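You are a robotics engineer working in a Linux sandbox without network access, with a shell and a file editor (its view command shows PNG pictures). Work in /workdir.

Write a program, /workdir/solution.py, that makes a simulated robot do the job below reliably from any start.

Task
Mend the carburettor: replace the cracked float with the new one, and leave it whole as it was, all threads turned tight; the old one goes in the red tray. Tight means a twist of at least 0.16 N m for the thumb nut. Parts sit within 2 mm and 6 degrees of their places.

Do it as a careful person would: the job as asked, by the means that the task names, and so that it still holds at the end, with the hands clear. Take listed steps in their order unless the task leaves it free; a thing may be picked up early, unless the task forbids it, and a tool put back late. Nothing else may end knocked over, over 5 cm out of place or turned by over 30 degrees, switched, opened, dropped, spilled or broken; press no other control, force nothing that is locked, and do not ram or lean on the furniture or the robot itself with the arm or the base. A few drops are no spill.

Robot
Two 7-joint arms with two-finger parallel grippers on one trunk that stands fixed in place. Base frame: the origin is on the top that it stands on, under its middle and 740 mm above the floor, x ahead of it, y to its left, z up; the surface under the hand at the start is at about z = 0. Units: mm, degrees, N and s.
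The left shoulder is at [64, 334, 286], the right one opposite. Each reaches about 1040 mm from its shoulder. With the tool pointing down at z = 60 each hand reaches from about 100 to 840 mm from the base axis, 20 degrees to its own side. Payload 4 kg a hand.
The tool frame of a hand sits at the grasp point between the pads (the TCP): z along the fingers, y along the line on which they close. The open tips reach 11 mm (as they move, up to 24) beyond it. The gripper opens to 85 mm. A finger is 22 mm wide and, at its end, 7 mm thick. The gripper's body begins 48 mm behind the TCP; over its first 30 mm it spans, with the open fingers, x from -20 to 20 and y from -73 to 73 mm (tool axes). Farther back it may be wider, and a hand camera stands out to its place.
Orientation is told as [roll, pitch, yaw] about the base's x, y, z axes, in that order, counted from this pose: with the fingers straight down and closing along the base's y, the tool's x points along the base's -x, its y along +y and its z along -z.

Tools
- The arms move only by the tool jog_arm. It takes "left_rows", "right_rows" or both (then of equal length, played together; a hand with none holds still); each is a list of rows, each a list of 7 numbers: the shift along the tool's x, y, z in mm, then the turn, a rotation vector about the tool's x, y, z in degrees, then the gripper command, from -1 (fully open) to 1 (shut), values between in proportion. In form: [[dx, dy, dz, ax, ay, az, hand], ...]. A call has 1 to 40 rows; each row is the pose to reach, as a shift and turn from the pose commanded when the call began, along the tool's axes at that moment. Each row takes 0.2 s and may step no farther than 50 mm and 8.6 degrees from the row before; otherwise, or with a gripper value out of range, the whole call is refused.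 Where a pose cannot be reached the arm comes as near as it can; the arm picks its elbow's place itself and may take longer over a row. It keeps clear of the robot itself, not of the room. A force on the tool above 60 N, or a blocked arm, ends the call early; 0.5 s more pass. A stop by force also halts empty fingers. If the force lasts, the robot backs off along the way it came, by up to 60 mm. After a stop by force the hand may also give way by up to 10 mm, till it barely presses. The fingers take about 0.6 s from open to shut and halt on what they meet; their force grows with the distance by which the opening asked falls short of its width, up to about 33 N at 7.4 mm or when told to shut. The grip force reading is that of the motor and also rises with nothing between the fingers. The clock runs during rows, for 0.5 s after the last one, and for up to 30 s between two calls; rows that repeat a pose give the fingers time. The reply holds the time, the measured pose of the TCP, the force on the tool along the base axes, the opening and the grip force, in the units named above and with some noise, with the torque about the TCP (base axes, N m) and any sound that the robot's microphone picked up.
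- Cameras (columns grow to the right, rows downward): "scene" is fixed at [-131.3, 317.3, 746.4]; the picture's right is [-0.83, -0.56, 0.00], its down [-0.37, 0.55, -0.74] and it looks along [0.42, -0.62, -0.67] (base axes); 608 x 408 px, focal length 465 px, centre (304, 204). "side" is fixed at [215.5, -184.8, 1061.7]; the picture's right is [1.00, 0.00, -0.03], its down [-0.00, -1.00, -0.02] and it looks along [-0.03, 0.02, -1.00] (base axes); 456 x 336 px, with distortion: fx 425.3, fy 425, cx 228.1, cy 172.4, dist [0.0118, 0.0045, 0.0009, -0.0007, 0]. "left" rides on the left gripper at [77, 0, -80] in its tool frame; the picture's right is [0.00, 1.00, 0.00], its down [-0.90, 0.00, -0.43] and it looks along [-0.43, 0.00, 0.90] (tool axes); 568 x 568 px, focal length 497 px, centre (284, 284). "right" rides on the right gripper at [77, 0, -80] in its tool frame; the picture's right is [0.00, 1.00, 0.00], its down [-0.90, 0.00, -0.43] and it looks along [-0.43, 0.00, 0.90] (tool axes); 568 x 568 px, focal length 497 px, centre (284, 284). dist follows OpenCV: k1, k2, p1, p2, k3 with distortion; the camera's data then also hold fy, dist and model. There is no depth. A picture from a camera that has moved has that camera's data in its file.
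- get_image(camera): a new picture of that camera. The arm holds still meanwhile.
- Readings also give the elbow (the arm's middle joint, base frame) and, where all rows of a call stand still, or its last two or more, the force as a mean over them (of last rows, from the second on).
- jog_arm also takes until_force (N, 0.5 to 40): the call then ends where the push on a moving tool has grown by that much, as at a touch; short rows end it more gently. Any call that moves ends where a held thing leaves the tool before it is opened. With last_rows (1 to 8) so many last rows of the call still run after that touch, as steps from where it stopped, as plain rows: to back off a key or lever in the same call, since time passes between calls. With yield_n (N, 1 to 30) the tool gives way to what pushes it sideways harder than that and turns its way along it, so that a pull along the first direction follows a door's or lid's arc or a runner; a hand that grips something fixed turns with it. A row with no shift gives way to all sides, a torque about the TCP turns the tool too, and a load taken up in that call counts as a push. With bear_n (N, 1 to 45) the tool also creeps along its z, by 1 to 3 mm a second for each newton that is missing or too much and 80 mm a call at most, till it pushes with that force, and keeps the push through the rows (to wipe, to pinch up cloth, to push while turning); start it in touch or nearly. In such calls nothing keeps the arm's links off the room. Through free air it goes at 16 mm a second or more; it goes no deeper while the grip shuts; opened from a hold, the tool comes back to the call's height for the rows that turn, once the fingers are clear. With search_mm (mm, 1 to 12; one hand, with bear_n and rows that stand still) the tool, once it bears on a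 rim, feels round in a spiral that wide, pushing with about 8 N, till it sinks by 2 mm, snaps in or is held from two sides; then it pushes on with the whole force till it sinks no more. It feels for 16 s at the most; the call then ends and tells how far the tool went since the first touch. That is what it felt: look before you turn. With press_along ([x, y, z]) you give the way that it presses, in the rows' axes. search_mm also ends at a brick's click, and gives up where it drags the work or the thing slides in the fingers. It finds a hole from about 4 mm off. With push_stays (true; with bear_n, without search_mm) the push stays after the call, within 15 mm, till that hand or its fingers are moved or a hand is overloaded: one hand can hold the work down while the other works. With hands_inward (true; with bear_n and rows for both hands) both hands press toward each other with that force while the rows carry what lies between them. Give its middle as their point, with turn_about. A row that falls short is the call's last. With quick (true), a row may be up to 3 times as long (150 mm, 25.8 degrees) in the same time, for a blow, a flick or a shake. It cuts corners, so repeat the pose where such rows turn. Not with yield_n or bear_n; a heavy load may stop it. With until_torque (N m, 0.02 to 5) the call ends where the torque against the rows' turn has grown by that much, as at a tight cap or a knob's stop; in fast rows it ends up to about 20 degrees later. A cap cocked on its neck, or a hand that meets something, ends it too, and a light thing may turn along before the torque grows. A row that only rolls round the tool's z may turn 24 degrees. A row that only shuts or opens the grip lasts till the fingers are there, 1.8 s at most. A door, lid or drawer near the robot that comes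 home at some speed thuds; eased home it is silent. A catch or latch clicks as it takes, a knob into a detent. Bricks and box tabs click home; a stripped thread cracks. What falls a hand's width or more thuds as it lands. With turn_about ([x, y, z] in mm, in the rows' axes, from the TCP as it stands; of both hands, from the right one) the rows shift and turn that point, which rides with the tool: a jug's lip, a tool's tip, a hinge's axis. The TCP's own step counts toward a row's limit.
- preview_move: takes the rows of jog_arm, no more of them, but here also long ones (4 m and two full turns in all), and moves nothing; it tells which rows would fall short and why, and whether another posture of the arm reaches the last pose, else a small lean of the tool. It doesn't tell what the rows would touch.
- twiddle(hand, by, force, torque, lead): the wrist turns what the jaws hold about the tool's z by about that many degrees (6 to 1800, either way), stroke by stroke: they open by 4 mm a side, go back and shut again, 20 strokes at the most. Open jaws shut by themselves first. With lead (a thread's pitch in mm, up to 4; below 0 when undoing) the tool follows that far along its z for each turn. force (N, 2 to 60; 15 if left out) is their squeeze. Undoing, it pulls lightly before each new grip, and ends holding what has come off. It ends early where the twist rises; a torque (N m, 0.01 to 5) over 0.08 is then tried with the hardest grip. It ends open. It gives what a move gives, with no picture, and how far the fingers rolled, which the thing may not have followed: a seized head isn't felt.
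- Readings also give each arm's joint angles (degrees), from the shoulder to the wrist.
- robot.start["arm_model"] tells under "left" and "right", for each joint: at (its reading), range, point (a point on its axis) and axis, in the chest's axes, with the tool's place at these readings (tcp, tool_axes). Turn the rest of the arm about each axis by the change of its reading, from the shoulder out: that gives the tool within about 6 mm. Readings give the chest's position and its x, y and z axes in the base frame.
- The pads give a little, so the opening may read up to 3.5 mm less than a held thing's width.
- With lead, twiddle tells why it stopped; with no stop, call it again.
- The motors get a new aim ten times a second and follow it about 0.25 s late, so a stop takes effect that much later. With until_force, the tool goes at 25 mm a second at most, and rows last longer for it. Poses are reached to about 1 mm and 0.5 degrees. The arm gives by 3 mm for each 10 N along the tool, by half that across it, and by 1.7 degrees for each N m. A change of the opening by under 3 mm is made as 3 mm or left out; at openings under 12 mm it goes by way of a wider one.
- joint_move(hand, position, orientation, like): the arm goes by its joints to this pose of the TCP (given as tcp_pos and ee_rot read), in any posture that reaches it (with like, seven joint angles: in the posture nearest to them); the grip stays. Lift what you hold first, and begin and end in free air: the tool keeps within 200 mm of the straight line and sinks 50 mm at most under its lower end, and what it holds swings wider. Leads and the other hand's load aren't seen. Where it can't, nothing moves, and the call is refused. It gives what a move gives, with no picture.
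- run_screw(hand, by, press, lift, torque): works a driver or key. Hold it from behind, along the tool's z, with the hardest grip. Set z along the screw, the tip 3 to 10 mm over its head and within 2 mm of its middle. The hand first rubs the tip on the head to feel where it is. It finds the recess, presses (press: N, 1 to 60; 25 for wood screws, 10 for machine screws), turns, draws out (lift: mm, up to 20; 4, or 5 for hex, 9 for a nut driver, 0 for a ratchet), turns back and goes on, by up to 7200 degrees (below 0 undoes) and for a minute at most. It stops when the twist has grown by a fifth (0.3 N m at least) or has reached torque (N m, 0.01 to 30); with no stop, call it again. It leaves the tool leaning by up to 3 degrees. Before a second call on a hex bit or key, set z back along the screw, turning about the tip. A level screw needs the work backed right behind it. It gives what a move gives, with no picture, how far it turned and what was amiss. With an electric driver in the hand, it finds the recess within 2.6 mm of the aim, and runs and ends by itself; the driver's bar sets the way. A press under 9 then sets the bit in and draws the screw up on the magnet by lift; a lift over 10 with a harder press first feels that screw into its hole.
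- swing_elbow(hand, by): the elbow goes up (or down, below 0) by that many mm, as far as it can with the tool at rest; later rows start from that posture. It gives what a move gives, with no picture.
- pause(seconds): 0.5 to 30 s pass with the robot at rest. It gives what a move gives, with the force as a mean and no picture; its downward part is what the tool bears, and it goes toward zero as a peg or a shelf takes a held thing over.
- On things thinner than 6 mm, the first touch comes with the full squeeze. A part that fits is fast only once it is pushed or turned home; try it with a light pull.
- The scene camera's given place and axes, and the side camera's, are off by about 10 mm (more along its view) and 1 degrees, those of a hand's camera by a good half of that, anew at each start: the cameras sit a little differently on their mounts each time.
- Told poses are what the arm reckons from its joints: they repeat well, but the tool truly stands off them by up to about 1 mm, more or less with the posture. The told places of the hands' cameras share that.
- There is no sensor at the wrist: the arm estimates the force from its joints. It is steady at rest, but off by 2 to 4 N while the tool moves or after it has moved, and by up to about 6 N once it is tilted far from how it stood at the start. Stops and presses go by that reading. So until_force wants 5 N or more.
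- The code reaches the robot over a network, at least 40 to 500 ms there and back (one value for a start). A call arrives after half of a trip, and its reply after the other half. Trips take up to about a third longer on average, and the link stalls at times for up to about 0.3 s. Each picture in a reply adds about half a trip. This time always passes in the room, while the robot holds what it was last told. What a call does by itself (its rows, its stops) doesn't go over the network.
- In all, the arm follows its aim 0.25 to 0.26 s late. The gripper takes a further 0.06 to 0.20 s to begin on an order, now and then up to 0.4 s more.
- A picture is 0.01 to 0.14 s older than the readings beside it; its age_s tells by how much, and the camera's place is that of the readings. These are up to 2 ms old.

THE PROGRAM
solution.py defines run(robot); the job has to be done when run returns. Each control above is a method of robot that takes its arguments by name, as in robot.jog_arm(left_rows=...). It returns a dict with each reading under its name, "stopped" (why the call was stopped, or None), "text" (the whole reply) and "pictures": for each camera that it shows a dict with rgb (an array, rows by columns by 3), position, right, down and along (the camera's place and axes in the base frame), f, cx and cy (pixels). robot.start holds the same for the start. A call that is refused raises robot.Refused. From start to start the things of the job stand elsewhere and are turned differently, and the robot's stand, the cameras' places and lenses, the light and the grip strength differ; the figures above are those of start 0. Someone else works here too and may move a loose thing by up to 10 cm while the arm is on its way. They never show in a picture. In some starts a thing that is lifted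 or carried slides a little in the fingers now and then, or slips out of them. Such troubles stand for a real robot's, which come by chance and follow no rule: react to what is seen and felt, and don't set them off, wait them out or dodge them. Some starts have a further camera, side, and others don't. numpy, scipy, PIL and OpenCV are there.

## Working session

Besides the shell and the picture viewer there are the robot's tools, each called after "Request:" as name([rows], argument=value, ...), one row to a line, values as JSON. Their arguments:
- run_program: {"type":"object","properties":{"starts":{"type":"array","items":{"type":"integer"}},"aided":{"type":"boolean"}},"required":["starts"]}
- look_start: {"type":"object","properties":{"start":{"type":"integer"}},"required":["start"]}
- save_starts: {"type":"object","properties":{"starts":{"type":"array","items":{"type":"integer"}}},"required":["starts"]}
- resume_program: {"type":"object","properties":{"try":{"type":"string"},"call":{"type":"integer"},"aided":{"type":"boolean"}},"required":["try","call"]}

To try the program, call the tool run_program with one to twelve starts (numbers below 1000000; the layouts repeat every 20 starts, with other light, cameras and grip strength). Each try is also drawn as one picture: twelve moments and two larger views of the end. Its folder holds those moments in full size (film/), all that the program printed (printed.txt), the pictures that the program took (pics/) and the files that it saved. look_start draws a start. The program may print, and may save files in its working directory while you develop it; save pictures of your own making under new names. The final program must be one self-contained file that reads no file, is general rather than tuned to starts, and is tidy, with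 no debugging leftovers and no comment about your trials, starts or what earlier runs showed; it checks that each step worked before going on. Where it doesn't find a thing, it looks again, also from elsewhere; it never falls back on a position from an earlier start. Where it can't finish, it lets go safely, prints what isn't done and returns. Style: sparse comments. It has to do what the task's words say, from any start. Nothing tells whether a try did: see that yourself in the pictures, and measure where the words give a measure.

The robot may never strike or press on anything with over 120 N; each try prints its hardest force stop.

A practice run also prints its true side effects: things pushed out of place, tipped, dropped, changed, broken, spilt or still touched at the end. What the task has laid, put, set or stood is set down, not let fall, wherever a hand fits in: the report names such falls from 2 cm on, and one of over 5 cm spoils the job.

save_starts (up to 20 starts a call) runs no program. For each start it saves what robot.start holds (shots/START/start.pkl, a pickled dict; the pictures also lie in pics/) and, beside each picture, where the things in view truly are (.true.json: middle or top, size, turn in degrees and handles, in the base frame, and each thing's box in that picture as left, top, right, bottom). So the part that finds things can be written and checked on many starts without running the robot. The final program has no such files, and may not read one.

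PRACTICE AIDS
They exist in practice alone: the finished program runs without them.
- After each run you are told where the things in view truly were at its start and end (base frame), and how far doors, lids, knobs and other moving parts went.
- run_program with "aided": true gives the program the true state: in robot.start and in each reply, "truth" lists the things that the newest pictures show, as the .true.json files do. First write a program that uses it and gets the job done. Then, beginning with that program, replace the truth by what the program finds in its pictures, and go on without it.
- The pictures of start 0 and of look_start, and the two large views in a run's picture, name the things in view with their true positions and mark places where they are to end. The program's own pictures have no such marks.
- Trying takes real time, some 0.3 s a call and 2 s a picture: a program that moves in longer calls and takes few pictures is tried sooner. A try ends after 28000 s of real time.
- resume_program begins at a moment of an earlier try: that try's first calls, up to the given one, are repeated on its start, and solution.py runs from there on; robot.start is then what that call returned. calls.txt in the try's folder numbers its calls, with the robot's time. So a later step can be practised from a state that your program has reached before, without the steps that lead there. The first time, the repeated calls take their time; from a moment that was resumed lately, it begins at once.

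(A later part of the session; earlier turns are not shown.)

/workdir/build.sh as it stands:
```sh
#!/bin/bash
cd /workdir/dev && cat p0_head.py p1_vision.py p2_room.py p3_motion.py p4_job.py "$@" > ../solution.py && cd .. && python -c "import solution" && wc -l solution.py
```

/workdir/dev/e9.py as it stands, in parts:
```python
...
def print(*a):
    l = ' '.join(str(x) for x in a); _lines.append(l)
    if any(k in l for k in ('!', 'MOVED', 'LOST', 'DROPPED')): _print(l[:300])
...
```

View /tmp/x.png

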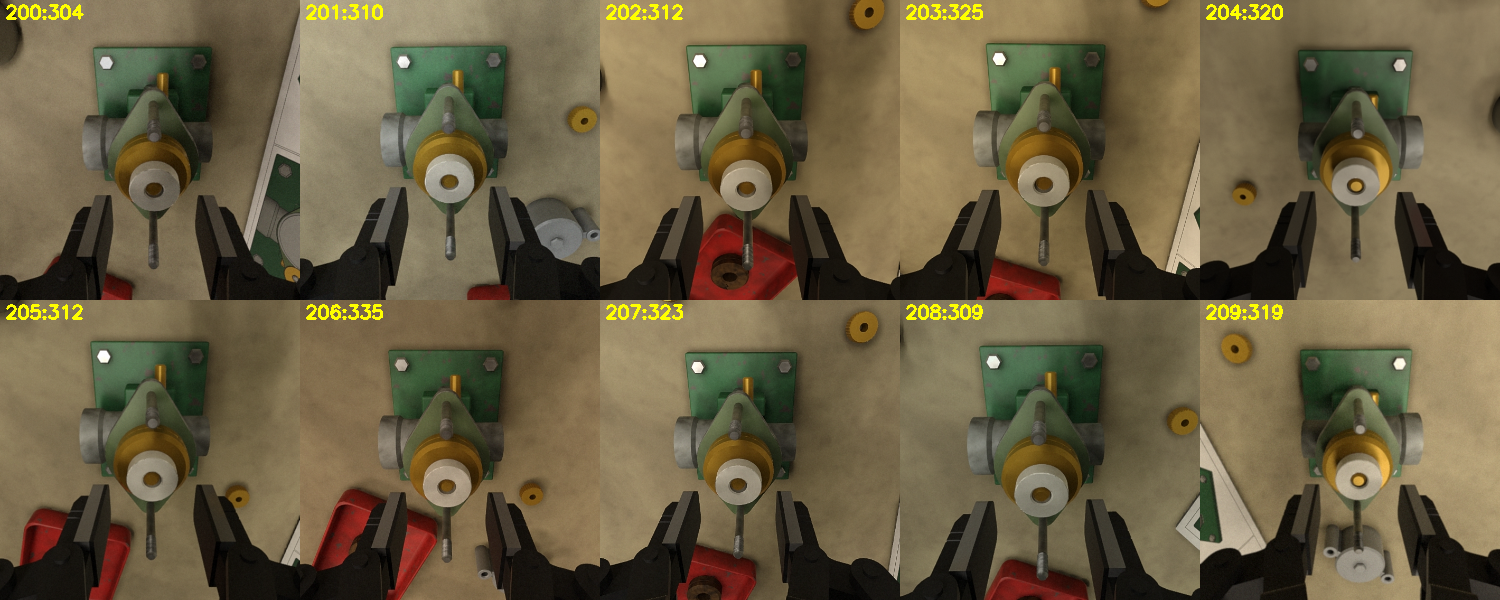

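View /tmp/y.png

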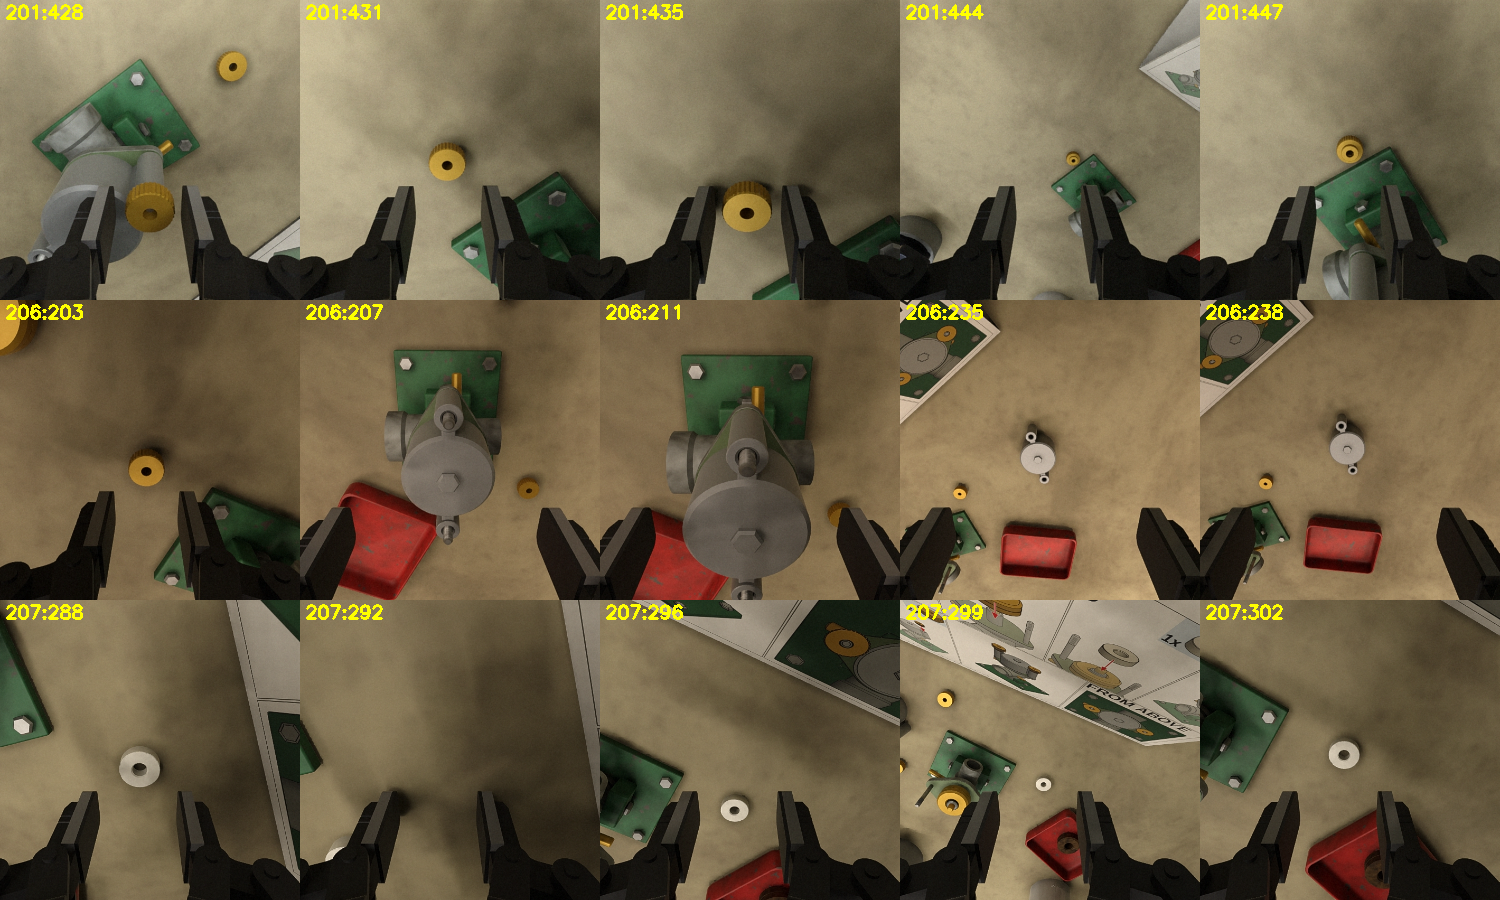

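Request:
run_program(starts=[210,211,212,213,214,215,216,217,218,219])

```text
start 210: the program ran to its end; ended at 1420 s after 665 calls; force stops 0; side effects: none; picture: runs/041_start210/film.png
truly, at the start (base frame, mm): new float middle [188.0, -110.0, 9.0], turned 112.0 degrees; float chamber cover middle [320.0, -150.0, 104.0], turned -90.0 degrees; thumb nut middle [320.0, -112.0, 127.0], turned -90.0 degrees; thumb nut middle [320.0, -188.0, 127.0], turned -90.0 degrees; red tray top [291.0, -430.0, 4.0], turned -114.0 degrees; leaflet middle [610.0, -99.0, 133.0], turned -77.0 degrees; red tray middle [291.0, -430.0, 14.0], turned -114.0 degrees
truly, at the end (base frame, mm): new float middle [319.0, -150.0, 93.0], turned -139.0 degrees; float chamber cover middle [321.0, -150.0, 104.0], turned -90.0 degrees; thumb nut middle [320.0, -112.0, 127.0], turned 43.0 degrees; thumb nut middle [320.0, -188.0, 127.0], turned 43.0 degrees; cracked float middle [288.0, -431.0, 13.0], turned 124.0 degrees; red tray top [291.0, -430.0, 4.0], turned -114.0 degrees; leaflet middle [610.0, -99.0, 133.0], turned -77.0 degrees; red tray middle [291.0, -430.0, 14.0], turned -114.0 degrees
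The float is replaced and both nuts are tight.

start 211: the program ran to its end; ended at 1356 s after 661 calls; force stops 0; side effects: none; picture: runs/041_start211/film.png
truly, at the start (base frame, mm): new float middle [715.0, 145.0, 9.0], turned 83.0 degrees; float chamber cover middle [550.0, -20.0, 104.0], turned 180.0 degrees; thumb nut middle [588.0, -20.0, 127.0], turned 180.0 degrees; thumb nut middle [512.0, -20.0, 127.0], turned 180.0 degrees; red tray top [300.0, -113.0, 4.0], turned 161.0 degrees; red tray middle [300.0, -113.0, 14.0], turned 161.0 degrees; leaflet middle [647.0, -285.0, 133.0], turned -175.0 degrees
truly, at the end (base frame, mm): new float middle [551.0, -20.0, 93.0], turned 99.0 degrees; float chamber cover middle [550.0, -20.0, 104.0], turned 180.0 degrees; thumb nut middle [588.0, -20.0, 127.0], turned 87.0 degrees; thumb nut middle [512.0, -20.0, 127.0], turned -124.0 degrees; cracked float middle [299.0, -113.0, 13.0], turned 89.0 degrees; red tray top [300.0, -113.0, 4.0], turned 161.0 degrees; leaflet middle [647.0, -285.0, 133.0], turned -175.0 degrees; red tray middle [300.0, -113.0, 14.0], turned 161.0 degrees
The float is replaced and both nuts are tight.

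start 212: the program ran to its end; ended at 1073 s after 587 calls; force stops 0; side effects: none; picture: runs/041_start212/film.png
truly, at the start (base frame, mm): new float middle [236.0, -34.0, 9.0], turned 54.0 degrees; float chamber cover middle [320.0, -100.0, 104.0], turned -90.0 degrees; thumb nut middle [320.0, -62.0, 127.0], turned -90.0 degrees; thumb nut middle [320.0, -138.0, 127.0], turned -90.0 degrees; red tray top [326.0, -327.0, 4.0], turned -97.0 degrees; leaflet middle [574.0, -198.0, 133.0], turned -74.0 degrees; red tray middle [326.0, -327.0, 14.0], turned -97.0 degrees
truly, at the end (base frame, mm): new float middle [320.0, -100.0, 93.0], turned 25.0 degrees; float chamber cover middle [320.0, -101.0, 104.0], turned -90.0 degrees; thumb nut middle [320.0, -62.0, 127.0], turned 69.0 degrees; thumb nut middle [320.0, -138.0, 127.0], turned -18.0 degrees; cracked float middle [324.0, -322.0, 13.0], turned -163.0 degrees; red tray top [326.0, -327.0, 4.0], turned -97.0 degrees; leaflet middle [574.0, -198.0, 133.0], turned -74.0 degrees; red tray middle [326.0, -327.0, 14.0], turned -97.0 degrees
The float is replaced and both nuts are tight.

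start 213: the program ran to its end; ended at 1034 s after 600 calls; force stops 0; side effects: none; picture: runs/041_start213/film.png
truly, at the start (base frame, mm): new float middle [601.0, 18.0, 9.0], turned 151.0 degrees; float chamber cover middle [450.0, 20.0, 104.0], turned 0.0 degrees; thumb nut middle [412.0, 20.0, 127.0], turned 0.0 degrees; thumb nut middle [488.0, 20.0, 127.0], turned 0.0 degrees; red tray top [738.0, -78.0, 4.0], turned 16.0 degrees; leaflet middle [395.0, 334.0, 133.0], turned -4.0 degrees
truly, at the end (base frame, mm): new float middle [450.0, 20.0, 93.0], turned 116.0 degrees; float chamber cover middle [451.0, 20.0, 104.0], turned 0.0 degrees; thumb nut middle [412.0, 20.0, 127.0], turned 147.0 degrees; thumb nut middle [488.0, 20.0, 127.0], turned 137.0 degrees; cracked float middle [734.0, -83.0, 13.0], turned 80.0 degrees; red tray top [738.0, -78.0, 4.0], turned 16.0 degrees; leaflet middle [395.0, 334.0, 133.0], turned -4.0 degrees; red tray middle [738.0, -78.0, 14.0], turned 16.0 degrees
The float is replaced and both nuts are tight.

start 214: the program ran to its end; ended at 1153 s after 652 calls; force stops 0; side effects: none; picture: runs/041_start214/film.png
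truly, at the start (base frame, mm): new float middle [774.0, -14.0, 9.0], turned 38.0 degrees; float chamber cover middle [500.0, 30.0, 104.0], turned -180.0 degrees; thumb nut middle [538.0, 30.0, 127.0], turned -180.0 degrees; thumb nut middle [462.0, 30.0, 127.0], turned -180.0 degrees; red tray top [347.0, -54.0, 4.0], turned -157.0 degrees; leaflet middle [462.0, -303.0, 133.0], turned 173.0 degrees; red tray middle [347.0, -54.0, 14.0], turned -157.0 degrees
truly, at the end (base frame, mm): new float middle [501.0, 30.0, 93.0], turned 64.0 degrees; float chamber cover middle [501.0, 30.0, 104.0], turned -180.0 degrees; thumb nut middle [538.0, 30.0, 127.0], turned 38.0 degrees; thumb nut middle [462.0, 30.0, 127.0], turned -43.0 degrees; cracked float middle [350.0, -52.0, 13.0], turned 142.0 degrees; red tray top [347.0, -54.0, 4.0], turned -157.0 degrees; red tray middle [347.0, -54.0, 14.0], turned -157.0 degrees; leaflet middle [462.0, -303.0, 133.0], turned 173.0 degrees
The float is replaced and both nuts are tight.

start 215: the program ran to its end; ended at 1020 s after 560 calls; force stops 0; side effects: none; picture: runs/041_start215/film.png
truly, at the start (base frame, mm): new float middle [327.0, 95.0, 9.0], turned -63.0 degrees; float chamber cover middle [270.0, -150.0, 104.0], turned -90.0 degrees; thumb nut middle [270.0, -112.0, 127.0], turned -90.0 degrees; thumb nut middle [270.0, -188.0, 127.0], turned -90.0 degrees; red tray top [364.0, -368.0, 4.0], turned -79.0 degrees; leaflet middle [567.0, -157.0, 133.0], turned -93.0 degrees; red tray middle [364.0, -368.0, 14.0], turned -79.0 degrees
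truly, at the end (base frame, mm): new float middle [270.0, -150.0, 93.0], turned -31.0 degrees; float chamber cover middle [271.0, -150.0, 104.0], turned -90.0 degrees; thumb nut middle [270.0, -112.0, 127.0], turned 74.0 degrees; thumb nut middle [270.0, -188.0, 127.0], turned 44.0 degrees; cracked float middle [367.0, -363.0, 13.0], turned 174.0 degrees; red tray top [364.0, -368.0, 4.0], turned -79.0 degrees; red tray middle [364.0, -368.0, 14.0], turned -79.0 degrees; leaflet middle [567.0, -157.0, 133.0], turned -93.0 degrees
The float is replaced and both nuts are tight.

start 216: the program ran to its end; ended at 1210 s after 614 calls; force stops 0; side effects: none; picture: runs/041_start216/film.png
truly, at the start (base frame, mm): new float middle [251.0, 92.0, 9.0], turned -137.0 degrees; float chamber cover middle [270.0, -50.0, 104.0], turned -90.0 degrees; thumb nut middle [270.0, -12.0, 127.0], turned -90.0 degrees; thumb nut middle [270.0, -88.0, 127.0], turned -90.0 degrees; red tray top [252.0, -328.0, 4.0], turned -63.0 degrees; leaflet middle [579.0, -113.0, 133.0], turned -75.0 degrees; red tray middle [252.0, -328.0, 14.0], turned -63.0 degrees
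truly, at the end (base frame, mm): new float middle [270.0, -49.0, 93.0], turned -97.0 degrees; float chamber cover middle [270.0, -50.0, 104.0], turned -89.0 degrees; thumb nut middle [270.0, -12.0, 127.0], turned 46.0 degrees; thumb nut middle [270.0, -88.0, 127.0], turned 44.0 degrees; cracked float middle [254.0, -325.0, 13.0], turned -163.0 degrees; red tray top [252.0, -328.0, 4.0], turned -63.0 degrees; leaflet middle [579.0, -113.0, 133.0], turned -75.0 degrees; red tray middle [252.0, -328.0, 14.0], turned -63.0 degrees
The float is replaced and both nuts are tight.

start 217: the program ran to its end; ended at 1138 s after 567 calls; force stops 0; side effects: none; picture: runs/041_start217/film.png
truly, at the start (base frame, mm): new float middle [253.0, 32.0, 9.0], turned -66.0 degrees; float chamber cover middle [270.0, -100.0, 104.0], turned -90.0 degrees; thumb nut middle [270.0, -62.0, 127.0], turned -90.0 degrees; thumb nut middle [270.0, -138.0, 127.0], turned -90.0 degrees; red tray top [246.0, -250.0, 4.0], turned -99.0 degrees; leaflet middle [582.0, -55.0, 133.0], turned -87.0 degrees; red tray middle [246.0, -250.0, 14.0], turned -99.0 degrees
truly, at the end (base frame, mm): new float middle [270.0, -99.0, 93.0], turned -38.0 degrees; float chamber cover middle [269.0, -99.0, 104.0], turned -90.0 degrees; thumb nut middle [270.0, -62.0, 127.0], turned 48.0 degrees; thumb nut middle [270.0, -138.0, 127.0], turned 43.0 degrees; cracked float middle [241.0, -246.0, 13.0], turned -5.0 degrees; red tray top [246.0, -250.0, 4.0], turned -99.0 degrees; red tray middle [246.0, -250.0, 14.0], turned -99.0 degrees; leaflet middle [582.0, -55.0, 133.0], turned -87.0 degrees
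The float is replaced and both nuts are tight.

start 218: the program ran to its end; ended at 1019 s after 568 calls; force stops 0; side effects: none; picture: runs/041_start218/film.png
truly, at the start (base frame, mm): new float middle [416.0, 7.0, 9.0], turned -109.0 degrees; float chamber cover middle [370.0, -150.0, 104.0], turned -90.0 degrees; thumb nut middle [370.0, -112.0, 127.0], turned -90.0 degrees; thumb nut middle [370.0, -188.0, 127.0], turned -90.0 degrees; red tray top [346.0, -368.0, 4.0], turned -101.0 degrees; red tray middle [346.0, -368.0, 14.0], turned -101.0 degrees; leaflet middle [674.0, -108.0, 133.0], turned -71.0 degrees
truly, at the end (base frame, mm): new float middle [370.0, -149.0, 93.0], turned -63.0 degrees; float chamber cover middle [370.0, -150.0, 104.0], turned -91.0 degrees; thumb nut middle [370.0, -112.0, 127.0], turned 57.0 degrees; thumb nut middle [370.0, -188.0, 127.0], turned 27.0 degrees; cracked float middle [344.0, -364.0, 13.0], turned -172.0 degrees; red tray top [346.0, -368.0, 4.0], turned -101.0 degrees; red tray middle [346.0, -368.0, 14.0], turned -101.0 degrees; leaflet middle [674.0, -108.0, 133.0], turned -71.0 degrees
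The float is replaced and both nuts are tight.

start 219: the program ran to its end; ended at 1272 s after 592 calls; force stops 0; side effects: none; picture: runs/041_start219/film.png
truly, at the start (base frame, mm): new float middle [378.0, -20.0, 9.0], turned 159.0 degrees; float chamber cover middle [550.0, 20.0, 104.0], turned 0.0 degrees; thumb nut middle [512.0, 20.0, 127.0], turned 0.0 degrees; thumb nut middle [588.0, 20.0, 127.0], turned 0.0 degrees; red tray top [702.0, -49.0, 4.0], turned -2.0 degrees; leaflet middle [452.0, 223.0, 133.0], turned -14.0 degrees
truly, at the end (base frame, mm): new float middle [551.0, 20.0, 93.0], turned 100.0 degrees; float chamber cover middle [550.0, 20.0, 104.0], turned 0.0 degrees; thumb nut middle [512.0, 20.0, 127.0], turned 61.0 degrees; thumb nut middle [588.0, 20.0, 127.0], turned -122.0 degrees; cracked float middle [705.0, -51.0, 13.0], turned 68.0 degrees; red tray top [702.0, -49.0, 4.0], turned -2.0 degrees; leaflet middle [452.0, 223.0, 133.0], turned -14.0 degrees; red tray middle [702.0, -49.0, 14.0], turned -2.0 degrees
The float is replaced and both nuts are tight.
```

```bash
cd /workdir; python dev/audit.py $(cd runs; ls -d 041_*); python - <<'E'
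import cv2
im=cv2.imread('/tmp/y.png'); print(im.shape)
if im.shape[0]>1600:
    h=(im.shape[0]//600+ (im.shape[0]//300)%2)*300; cv2.imwrite('/tmp/y.png',im[:h]); cv2.imwrite('/tmp/z.png',im[h:])
E
cmp solution.py runs/041_start219/solution.py && echo same file
```

```text
041_start210 ring looks [327] wide looks []
041_start211 ring looks [356] wide looks [321, 396]
041_start212 ring looks [306] wide looks []
041_start213 ring looks [336] wide looks [283]
041_start214 ring looks [] wide looks [262, 301]
041_start215 ring looks [309] wide looks []
041_start216 ring looks [306] wide looks [323, 335]
041_start217 ring looks [315] wide looks []
041_start218 ring looks [318] wide looks []
041_start219 ring looks [323] wide looks []
(2100, 1500, 3)
same file
```

View /tmp/x.png

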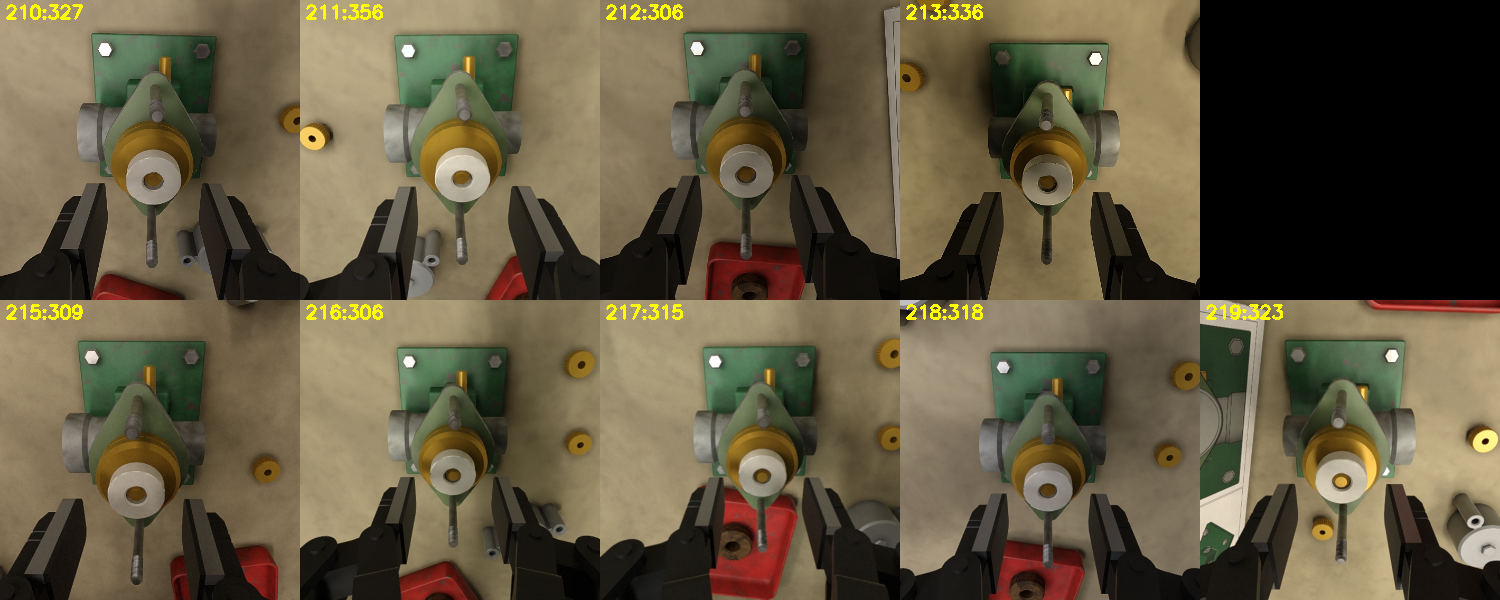

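View /tmp/y.png

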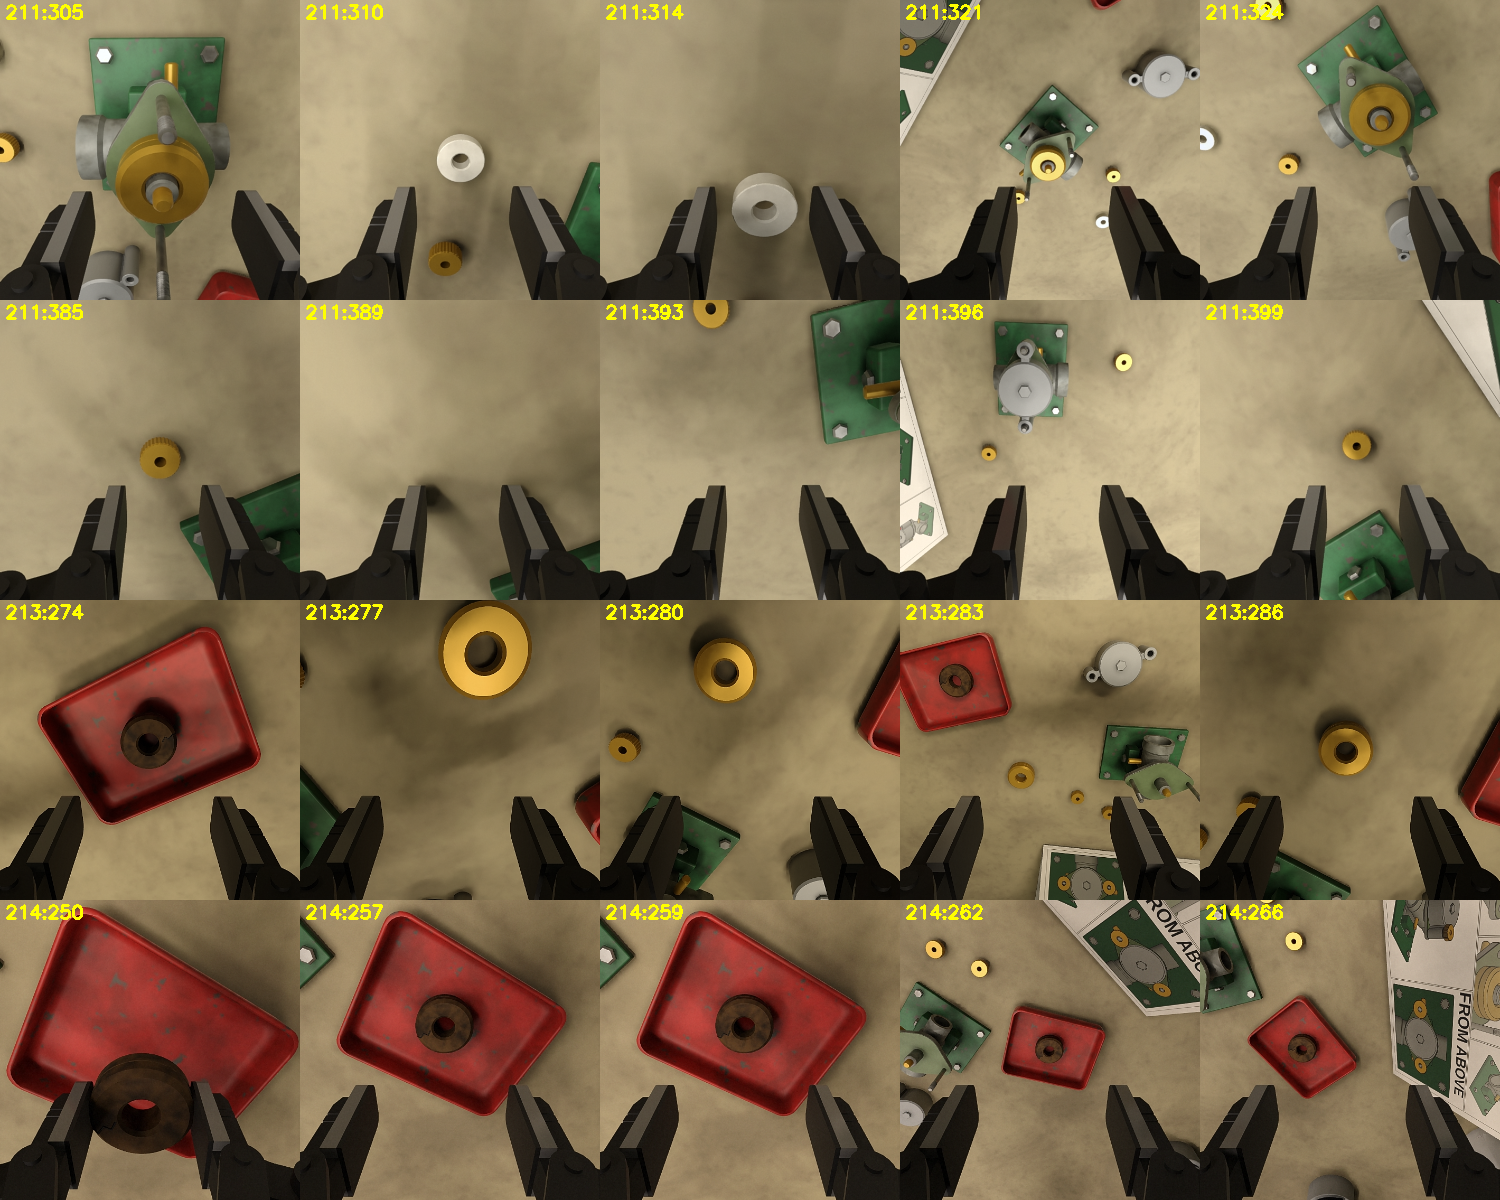

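```bash
cd /workdir; cat > dev/sheet.py <<'E'
import sys,glob,json,os,cv2,numpy as np
T=[]
for a in sys.argv[1:]:
    r,lo,hi=a.split(':')
    fs=sorted((f for f in glob.glob(f'runs/{r}/pics/*.png') if not os.path.basename(f).startswith('000')),key=lambda f:int(os.path.basename(f).split('_')[0]))
    ns=[int(l.split()[0]) for l in open(f'runs/{r}/calls.txt') if 'get_image' in l]
    for n,f in zip(ns,fs):
        if int(lo)<=n<=int(hi):
            im=cv2.resize(cv2.imread(f),(190,190)); cv2.putText(im,f'{r[-3:]}:{n}',(3,14),0,.5,(0,255,255),1); T.append(im)
while len(T)%10: T.append(0*T[0])
cv2.imwrite('/tmp/x.png',np.vstack([np.hstack(T[i:i+10]) for i in range(0,len(T),10)]))
E
python dev/sheet.py 041_start214:259:400 041_start216:306:380; cp /tmp/x.png /tmp/a.png; python dev/sheet.py 041_start210:190:665
```

```text
(no output)
```

View /tmp/a.png

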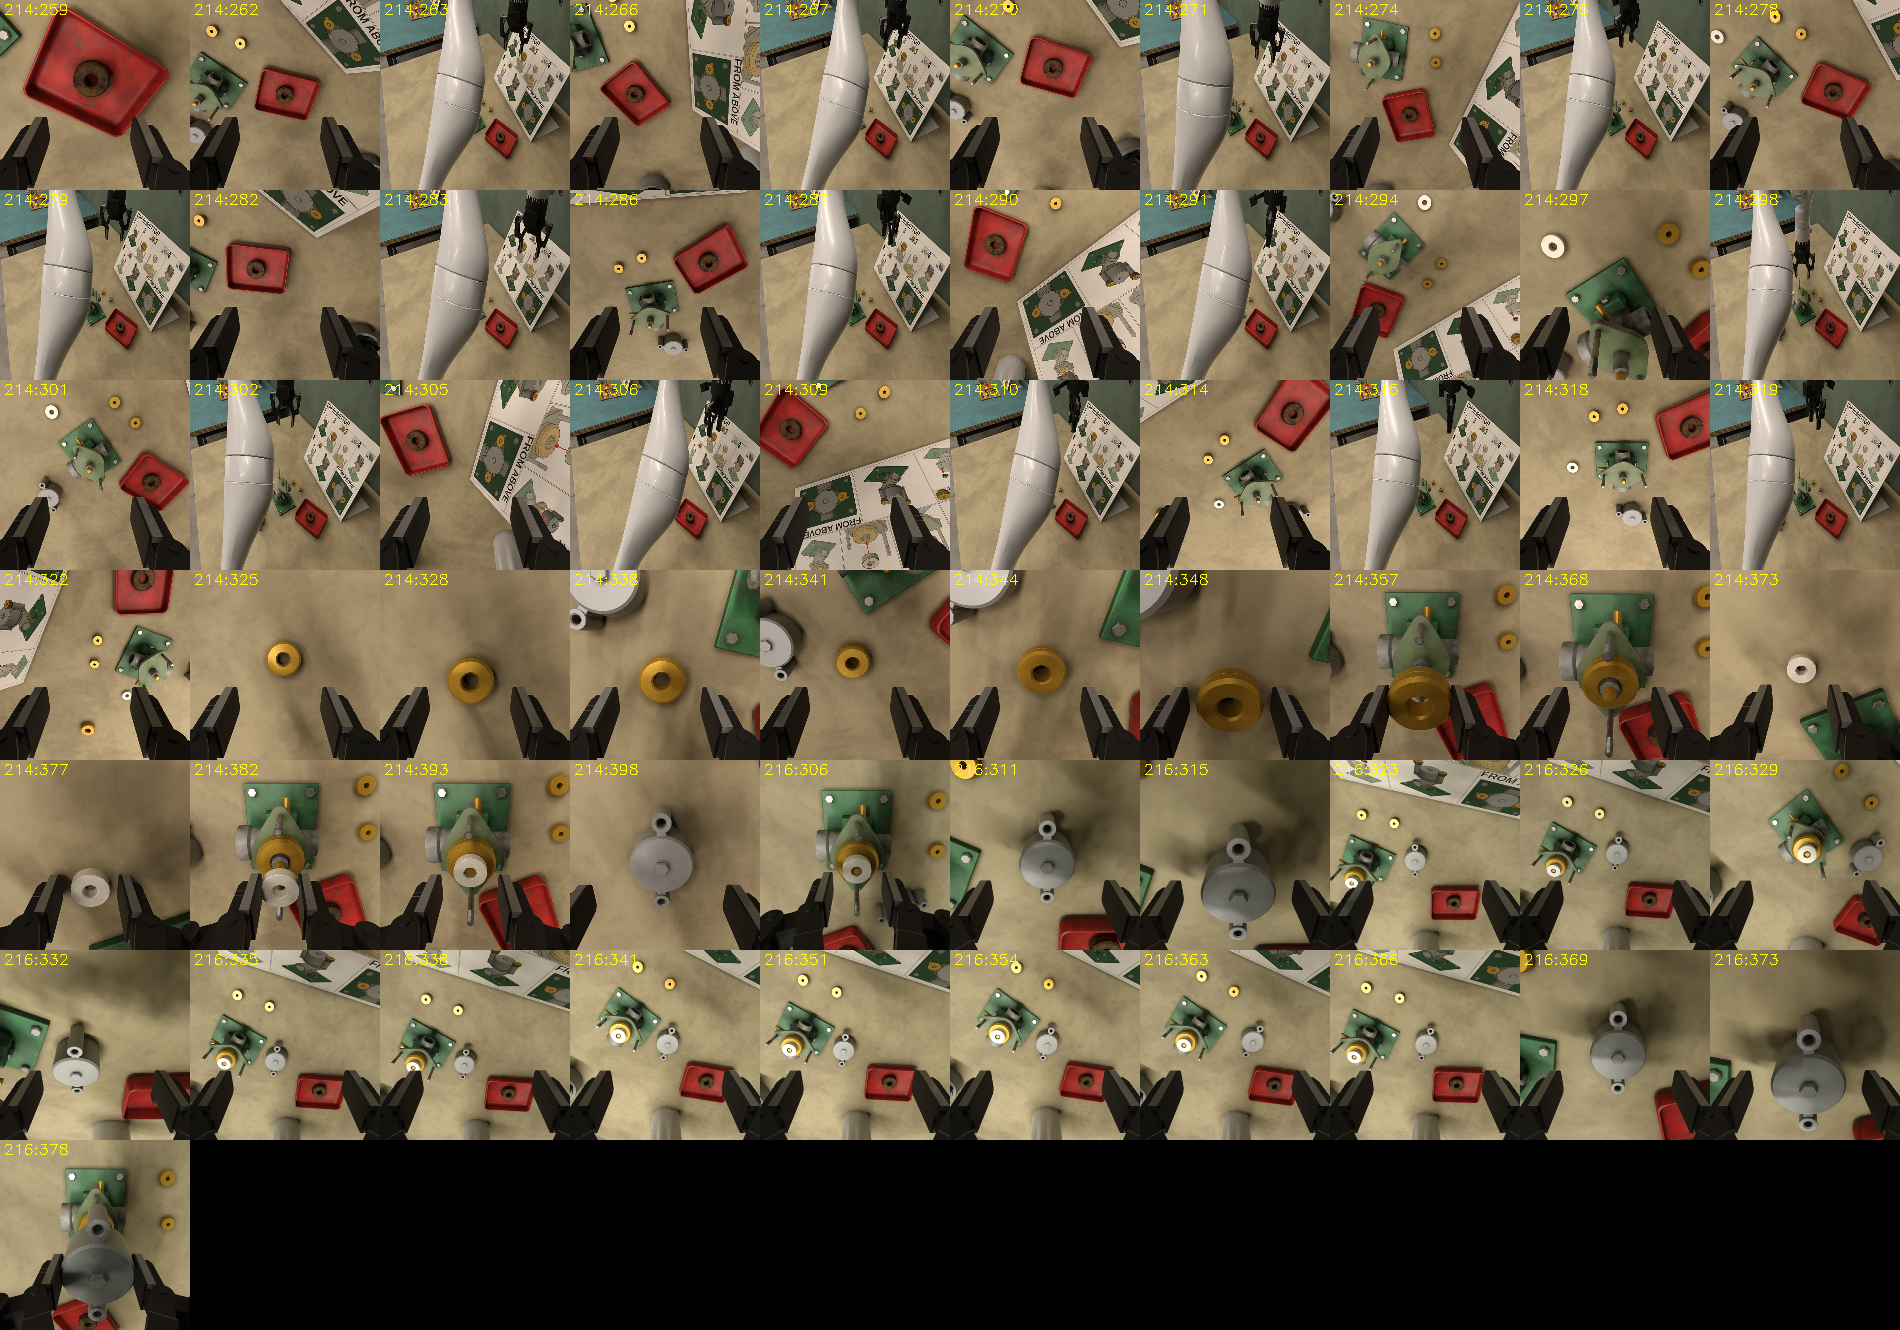

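View /tmp/x.png

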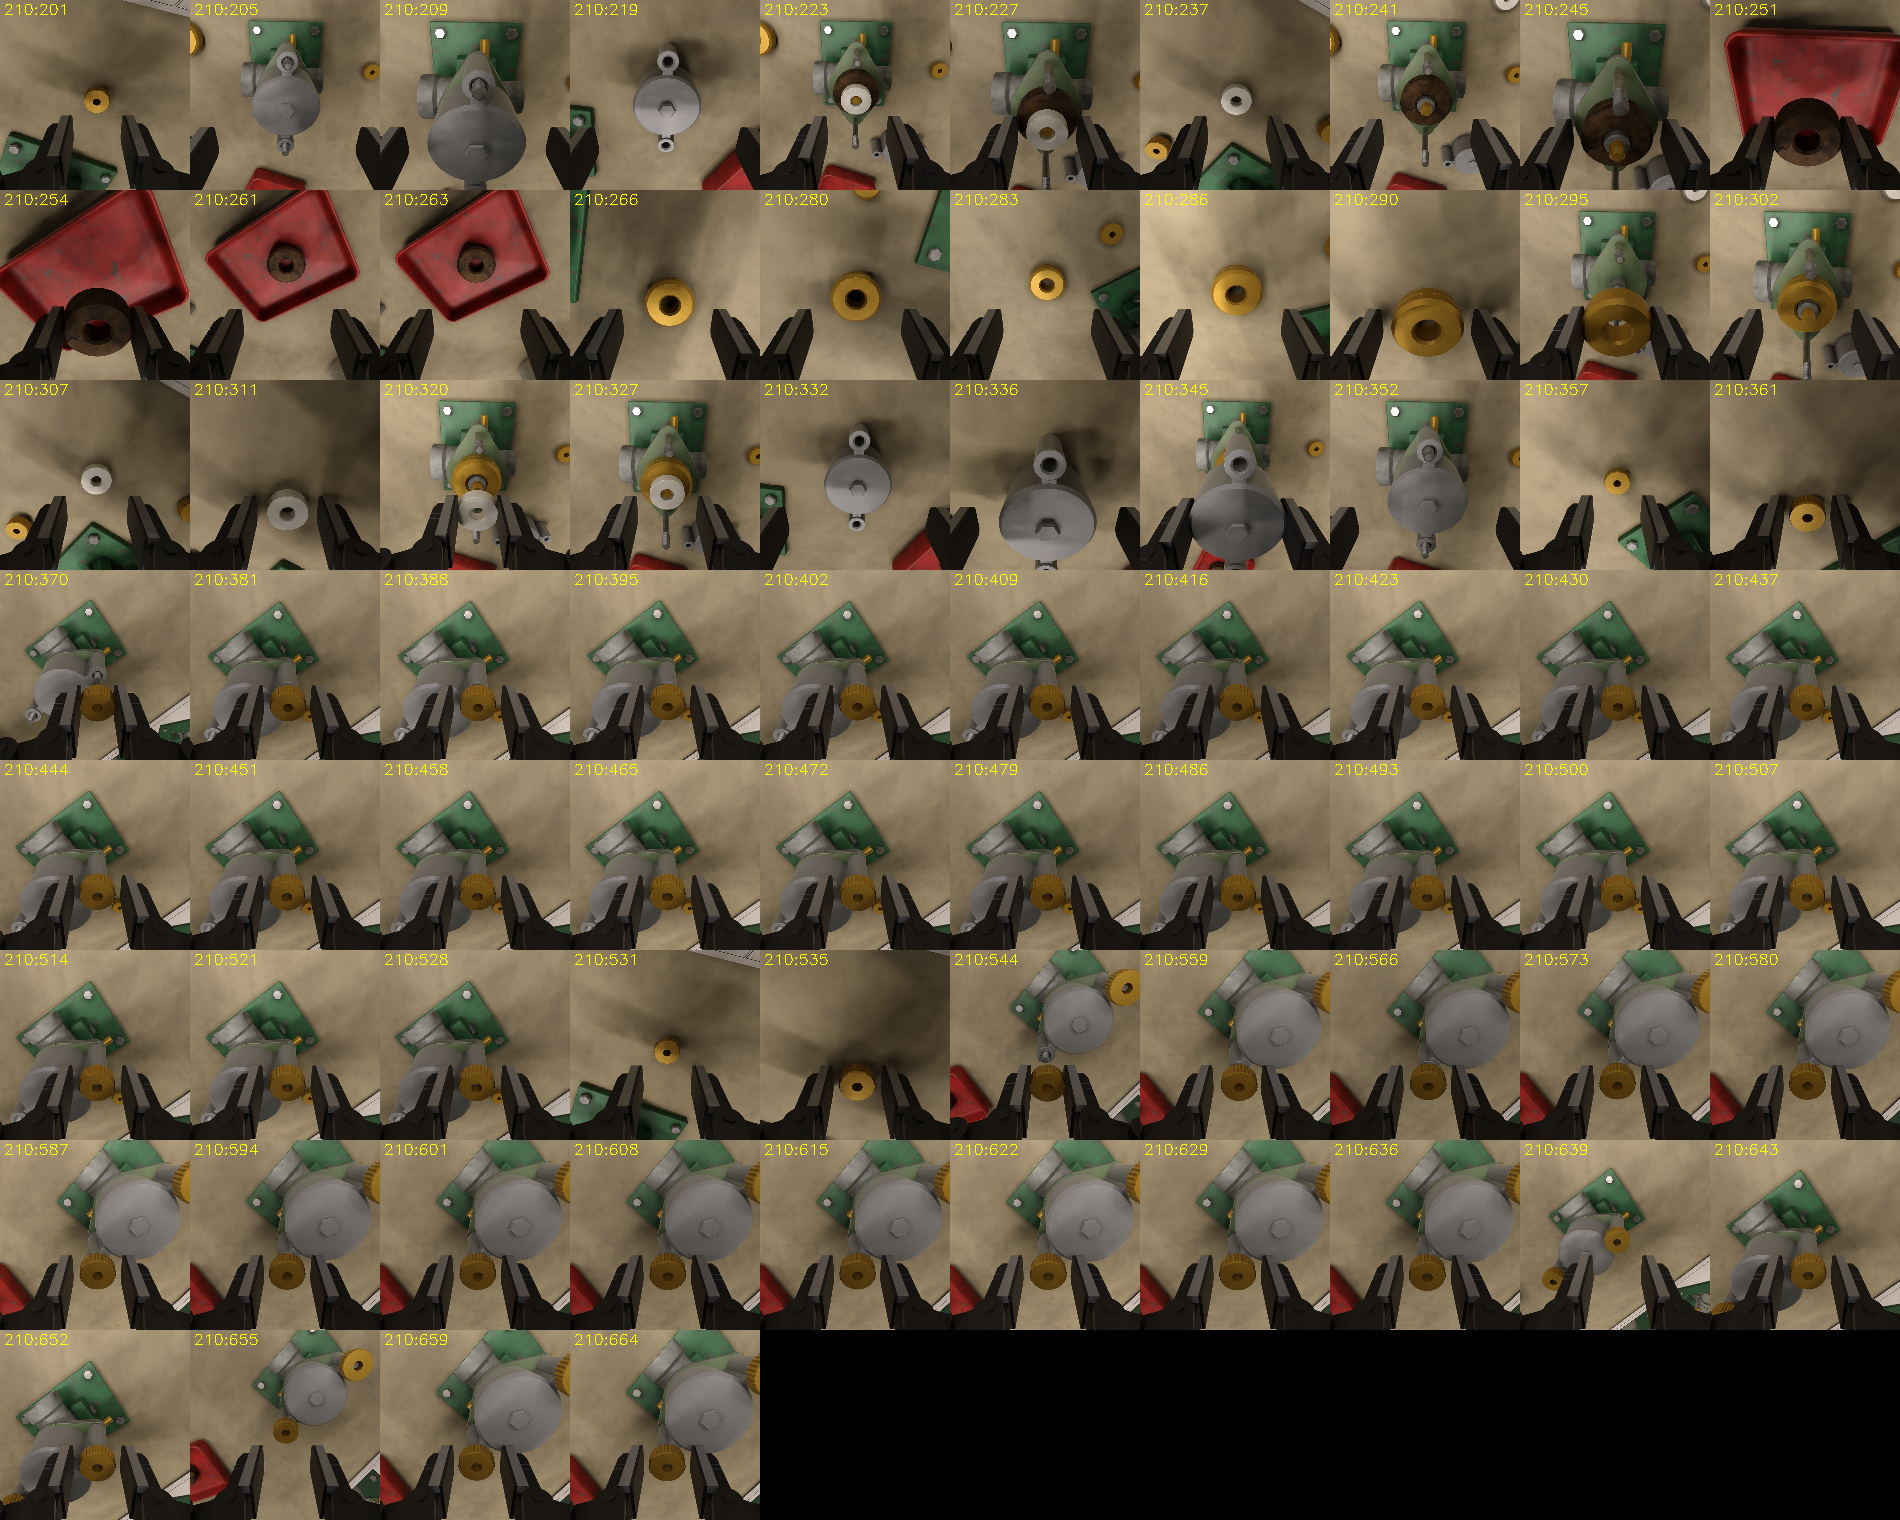

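```bash
cd /workdir; cp solution.py dev/old/final_041.py; mkdir -p dev/old/v41; cp dev/p[0-4]*.py dev/old/v41/; cat > /tmp/t4.py <<'E'
import re,glob,numpy as np
out=[]
for f in sorted(glob.glob('/workdir/runs/0[234][0-9]_start*/notes.txt')):
    if int(f.split('/')[-2][:3])<24: continue
    cur=None
    for l in open(f):
        if 'start_thread' in l and 'True' in l: cur=[]
        m=re.search(r'gauge \w+ nut -> (\w+) top \[([^\]]*)\]',l)
        if m and cur is not None: cur.append(float(m[2].split()[2]))
        if '< fit' in l and cur: out.append((np.mean(cur[-2:])-134,len(cur),f.split('/')[-2],cur[-6:])); cur=None
out.sort(); b=np.array([o[0] for o in out]); print(len(b),b.mean().round(2),b.std().round(2)); print(*out[:4],*out[-8:],sep='\n'); print(np.bincount([o[1] for o in out]))
E
python /tmp/t4.py; ./build.sh spy.py
```

```text
56 0.09 0.2
(np.float64(-0.39999999999997726), 12, '036_start118', [135.5, 135.1, 134.7, 134.3, 133.4, 133.8])
(np.float64(-0.35000000000002274), 11, '039_start156', [136.4, 135.7, 134.6, 134.1, 133.6, 133.7])
(np.float64(-0.25), 11, '039_start157', [136.4, 135.5, 134.9, 134.2, 133.8, 133.7])
(np.float64(-0.19999999999998863), 12, '030_start108', [136.0, 135.3, 134.6, 134.1, 133.9, 133.7])
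(np.float64(0.3499999999999943), 12, '030_start105', [136.2, 135.5, 135.2, 134.6, 134.6, 134.1])
(np.float64(0.3499999999999943), 12, '036_start117', [136.1, 135.9, 134.7, 134.5, 134.5, 134.2])
(np.float64(0.3499999999999943), 12, '039_start153', [136.2, 135.7, 134.8, 134.6, 134.5, 134.2])
(np.float64(0.35000000000002274), 12, '030_start108', [136.2, 135.4, 134.9, 134.2, 134.3, 134.4])
(np.float64(0.35000000000002274), 12, '039_start153', [136.2, 135.4, 135.5, 134.2, 134.3, 134.4])
(np.float64(0.4000000000000057), 12, '030_start104', [136.2, 135.4, 135.1, 134.3, 134.4, 134.4])
(np.float64(0.44999999999998863), 12, '030_start101', [135.8, 135.6, 135.5, 134.4, 134.4, 134.5])
(np.float64(0.5), 13, '036_start130', [135.7, 135.1, 134.6, 134.6, 134.4, 134.6])
[ 0  0  0  0  0  0  0  0  0  0  0 10 41  5]
1635 solution.py
```

Request:
run_program(starts=[210,214], aided=true)

```text
start 210: the program ran to its end; ended at 1233 s after 580 calls; force stops 0; side effects: none; picture: runs/042_start210/film.png
truly, at the start (base frame, mm): new float middle [188.0, -110.0, 9.0], turned 112.0 degrees; float chamber cover middle [320.0, -150.0, 104.0], turned -90.0 degrees; thumb nut middle [320.0, -112.0, 127.0], turned -90.0 degrees; thumb nut middle [320.0, -188.0, 127.0], turned -90.0 degrees; red tray top [291.0, -430.0, 4.0], turned -114.0 degrees; leaflet middle [610.0, -99.0, 133.0], turned -77.0 degrees; red tray middle [291.0, -430.0, 14.0], turned -114.0 degrees
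truly, at the end (base frame, mm): new float middle [320.0, -149.0, 93.0], turned 99.0 degrees; float chamber cover middle [320.0, -151.0, 104.0], turned -90.0 degrees; thumb nut middle [320.0, -112.0, 127.0], turned 45.0 degrees; thumb nut middle [320.0, -188.0, 127.0], turned 42.0 degrees; cracked float middle [289.0, -433.0, 13.0], turned 155.0 degrees; red tray top [291.0, -430.0, 4.0], turned -114.0 degrees; leaflet middle [610.0, -99.0, 133.0], turned -77.0 degrees; red tray middle [291.0, -430.0, 14.0], turned -114.0 degrees
284 625.2 < find new float -> None top [215.4 -60.6 18. ] tilt 0 line None true [216.0, -60.0, 9.0] yaw 99.0 tilt 0
The float is replaced and both nuts are tight.
calls 580 t 1232.8 cpu 11

start 214: the program ran to its end; ended at 1162 s after 652 calls; force stops 0; side effects: none; picture: runs/042_start214/film.png
truly, at the start (base frame, mm): new float middle [774.0, -14.0, 9.0], turned 38.0 degrees; float chamber cover middle [500.0, 30.0, 104.0], turned -180.0 degrees; thumb nut middle [538.0, 30.0, 127.0], turned -180.0 degrees; thumb nut middle [462.0, 30.0, 127.0], turned -180.0 degrees; red tray top [347.0, -54.0, 4.0], turned -157.0 degrees; leaflet middle [462.0, -303.0, 133.0], turned 173.0 degrees; red tray middle [347.0, -54.0, 14.0], turned -157.0 degrees
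truly, at the end (base frame, mm): new float middle [500.0, 29.0, 93.0], turned -132.0 degrees; float chamber cover middle [500.0, 30.0, 104.0], turned -180.0 degrees; thumb nut middle [538.0, 30.0, 127.0], turned 40.0 degrees; thumb nut middle [462.0, 30.0, 127.0], turned -46.0 degrees; cracked float middle [349.0, -51.0, 13.0], turned 127.0 degrees; red tray top [347.0, -54.0, 4.0], turned -157.0 degrees; red tray middle [347.0, -54.0, 14.0], turned -157.0 degrees; leaflet middle [462.0, -303.0, 133.0], turned 173.0 degrees
320 588.4 < find new float -> None top [773.2 -14.2 18. ] tilt 0 line None true [774.0, -14.0, 9.0] yaw 38.0 tilt 0
336 620.0 < find new float -> None top [380.7 90.6 18. ] tilt 0 line None true [381.0, 90.0, 9.0] yaw -19.0 tilt 0
The float is replaced and both nuts are tight.
calls 652 t 1162.4 cpu 19
```

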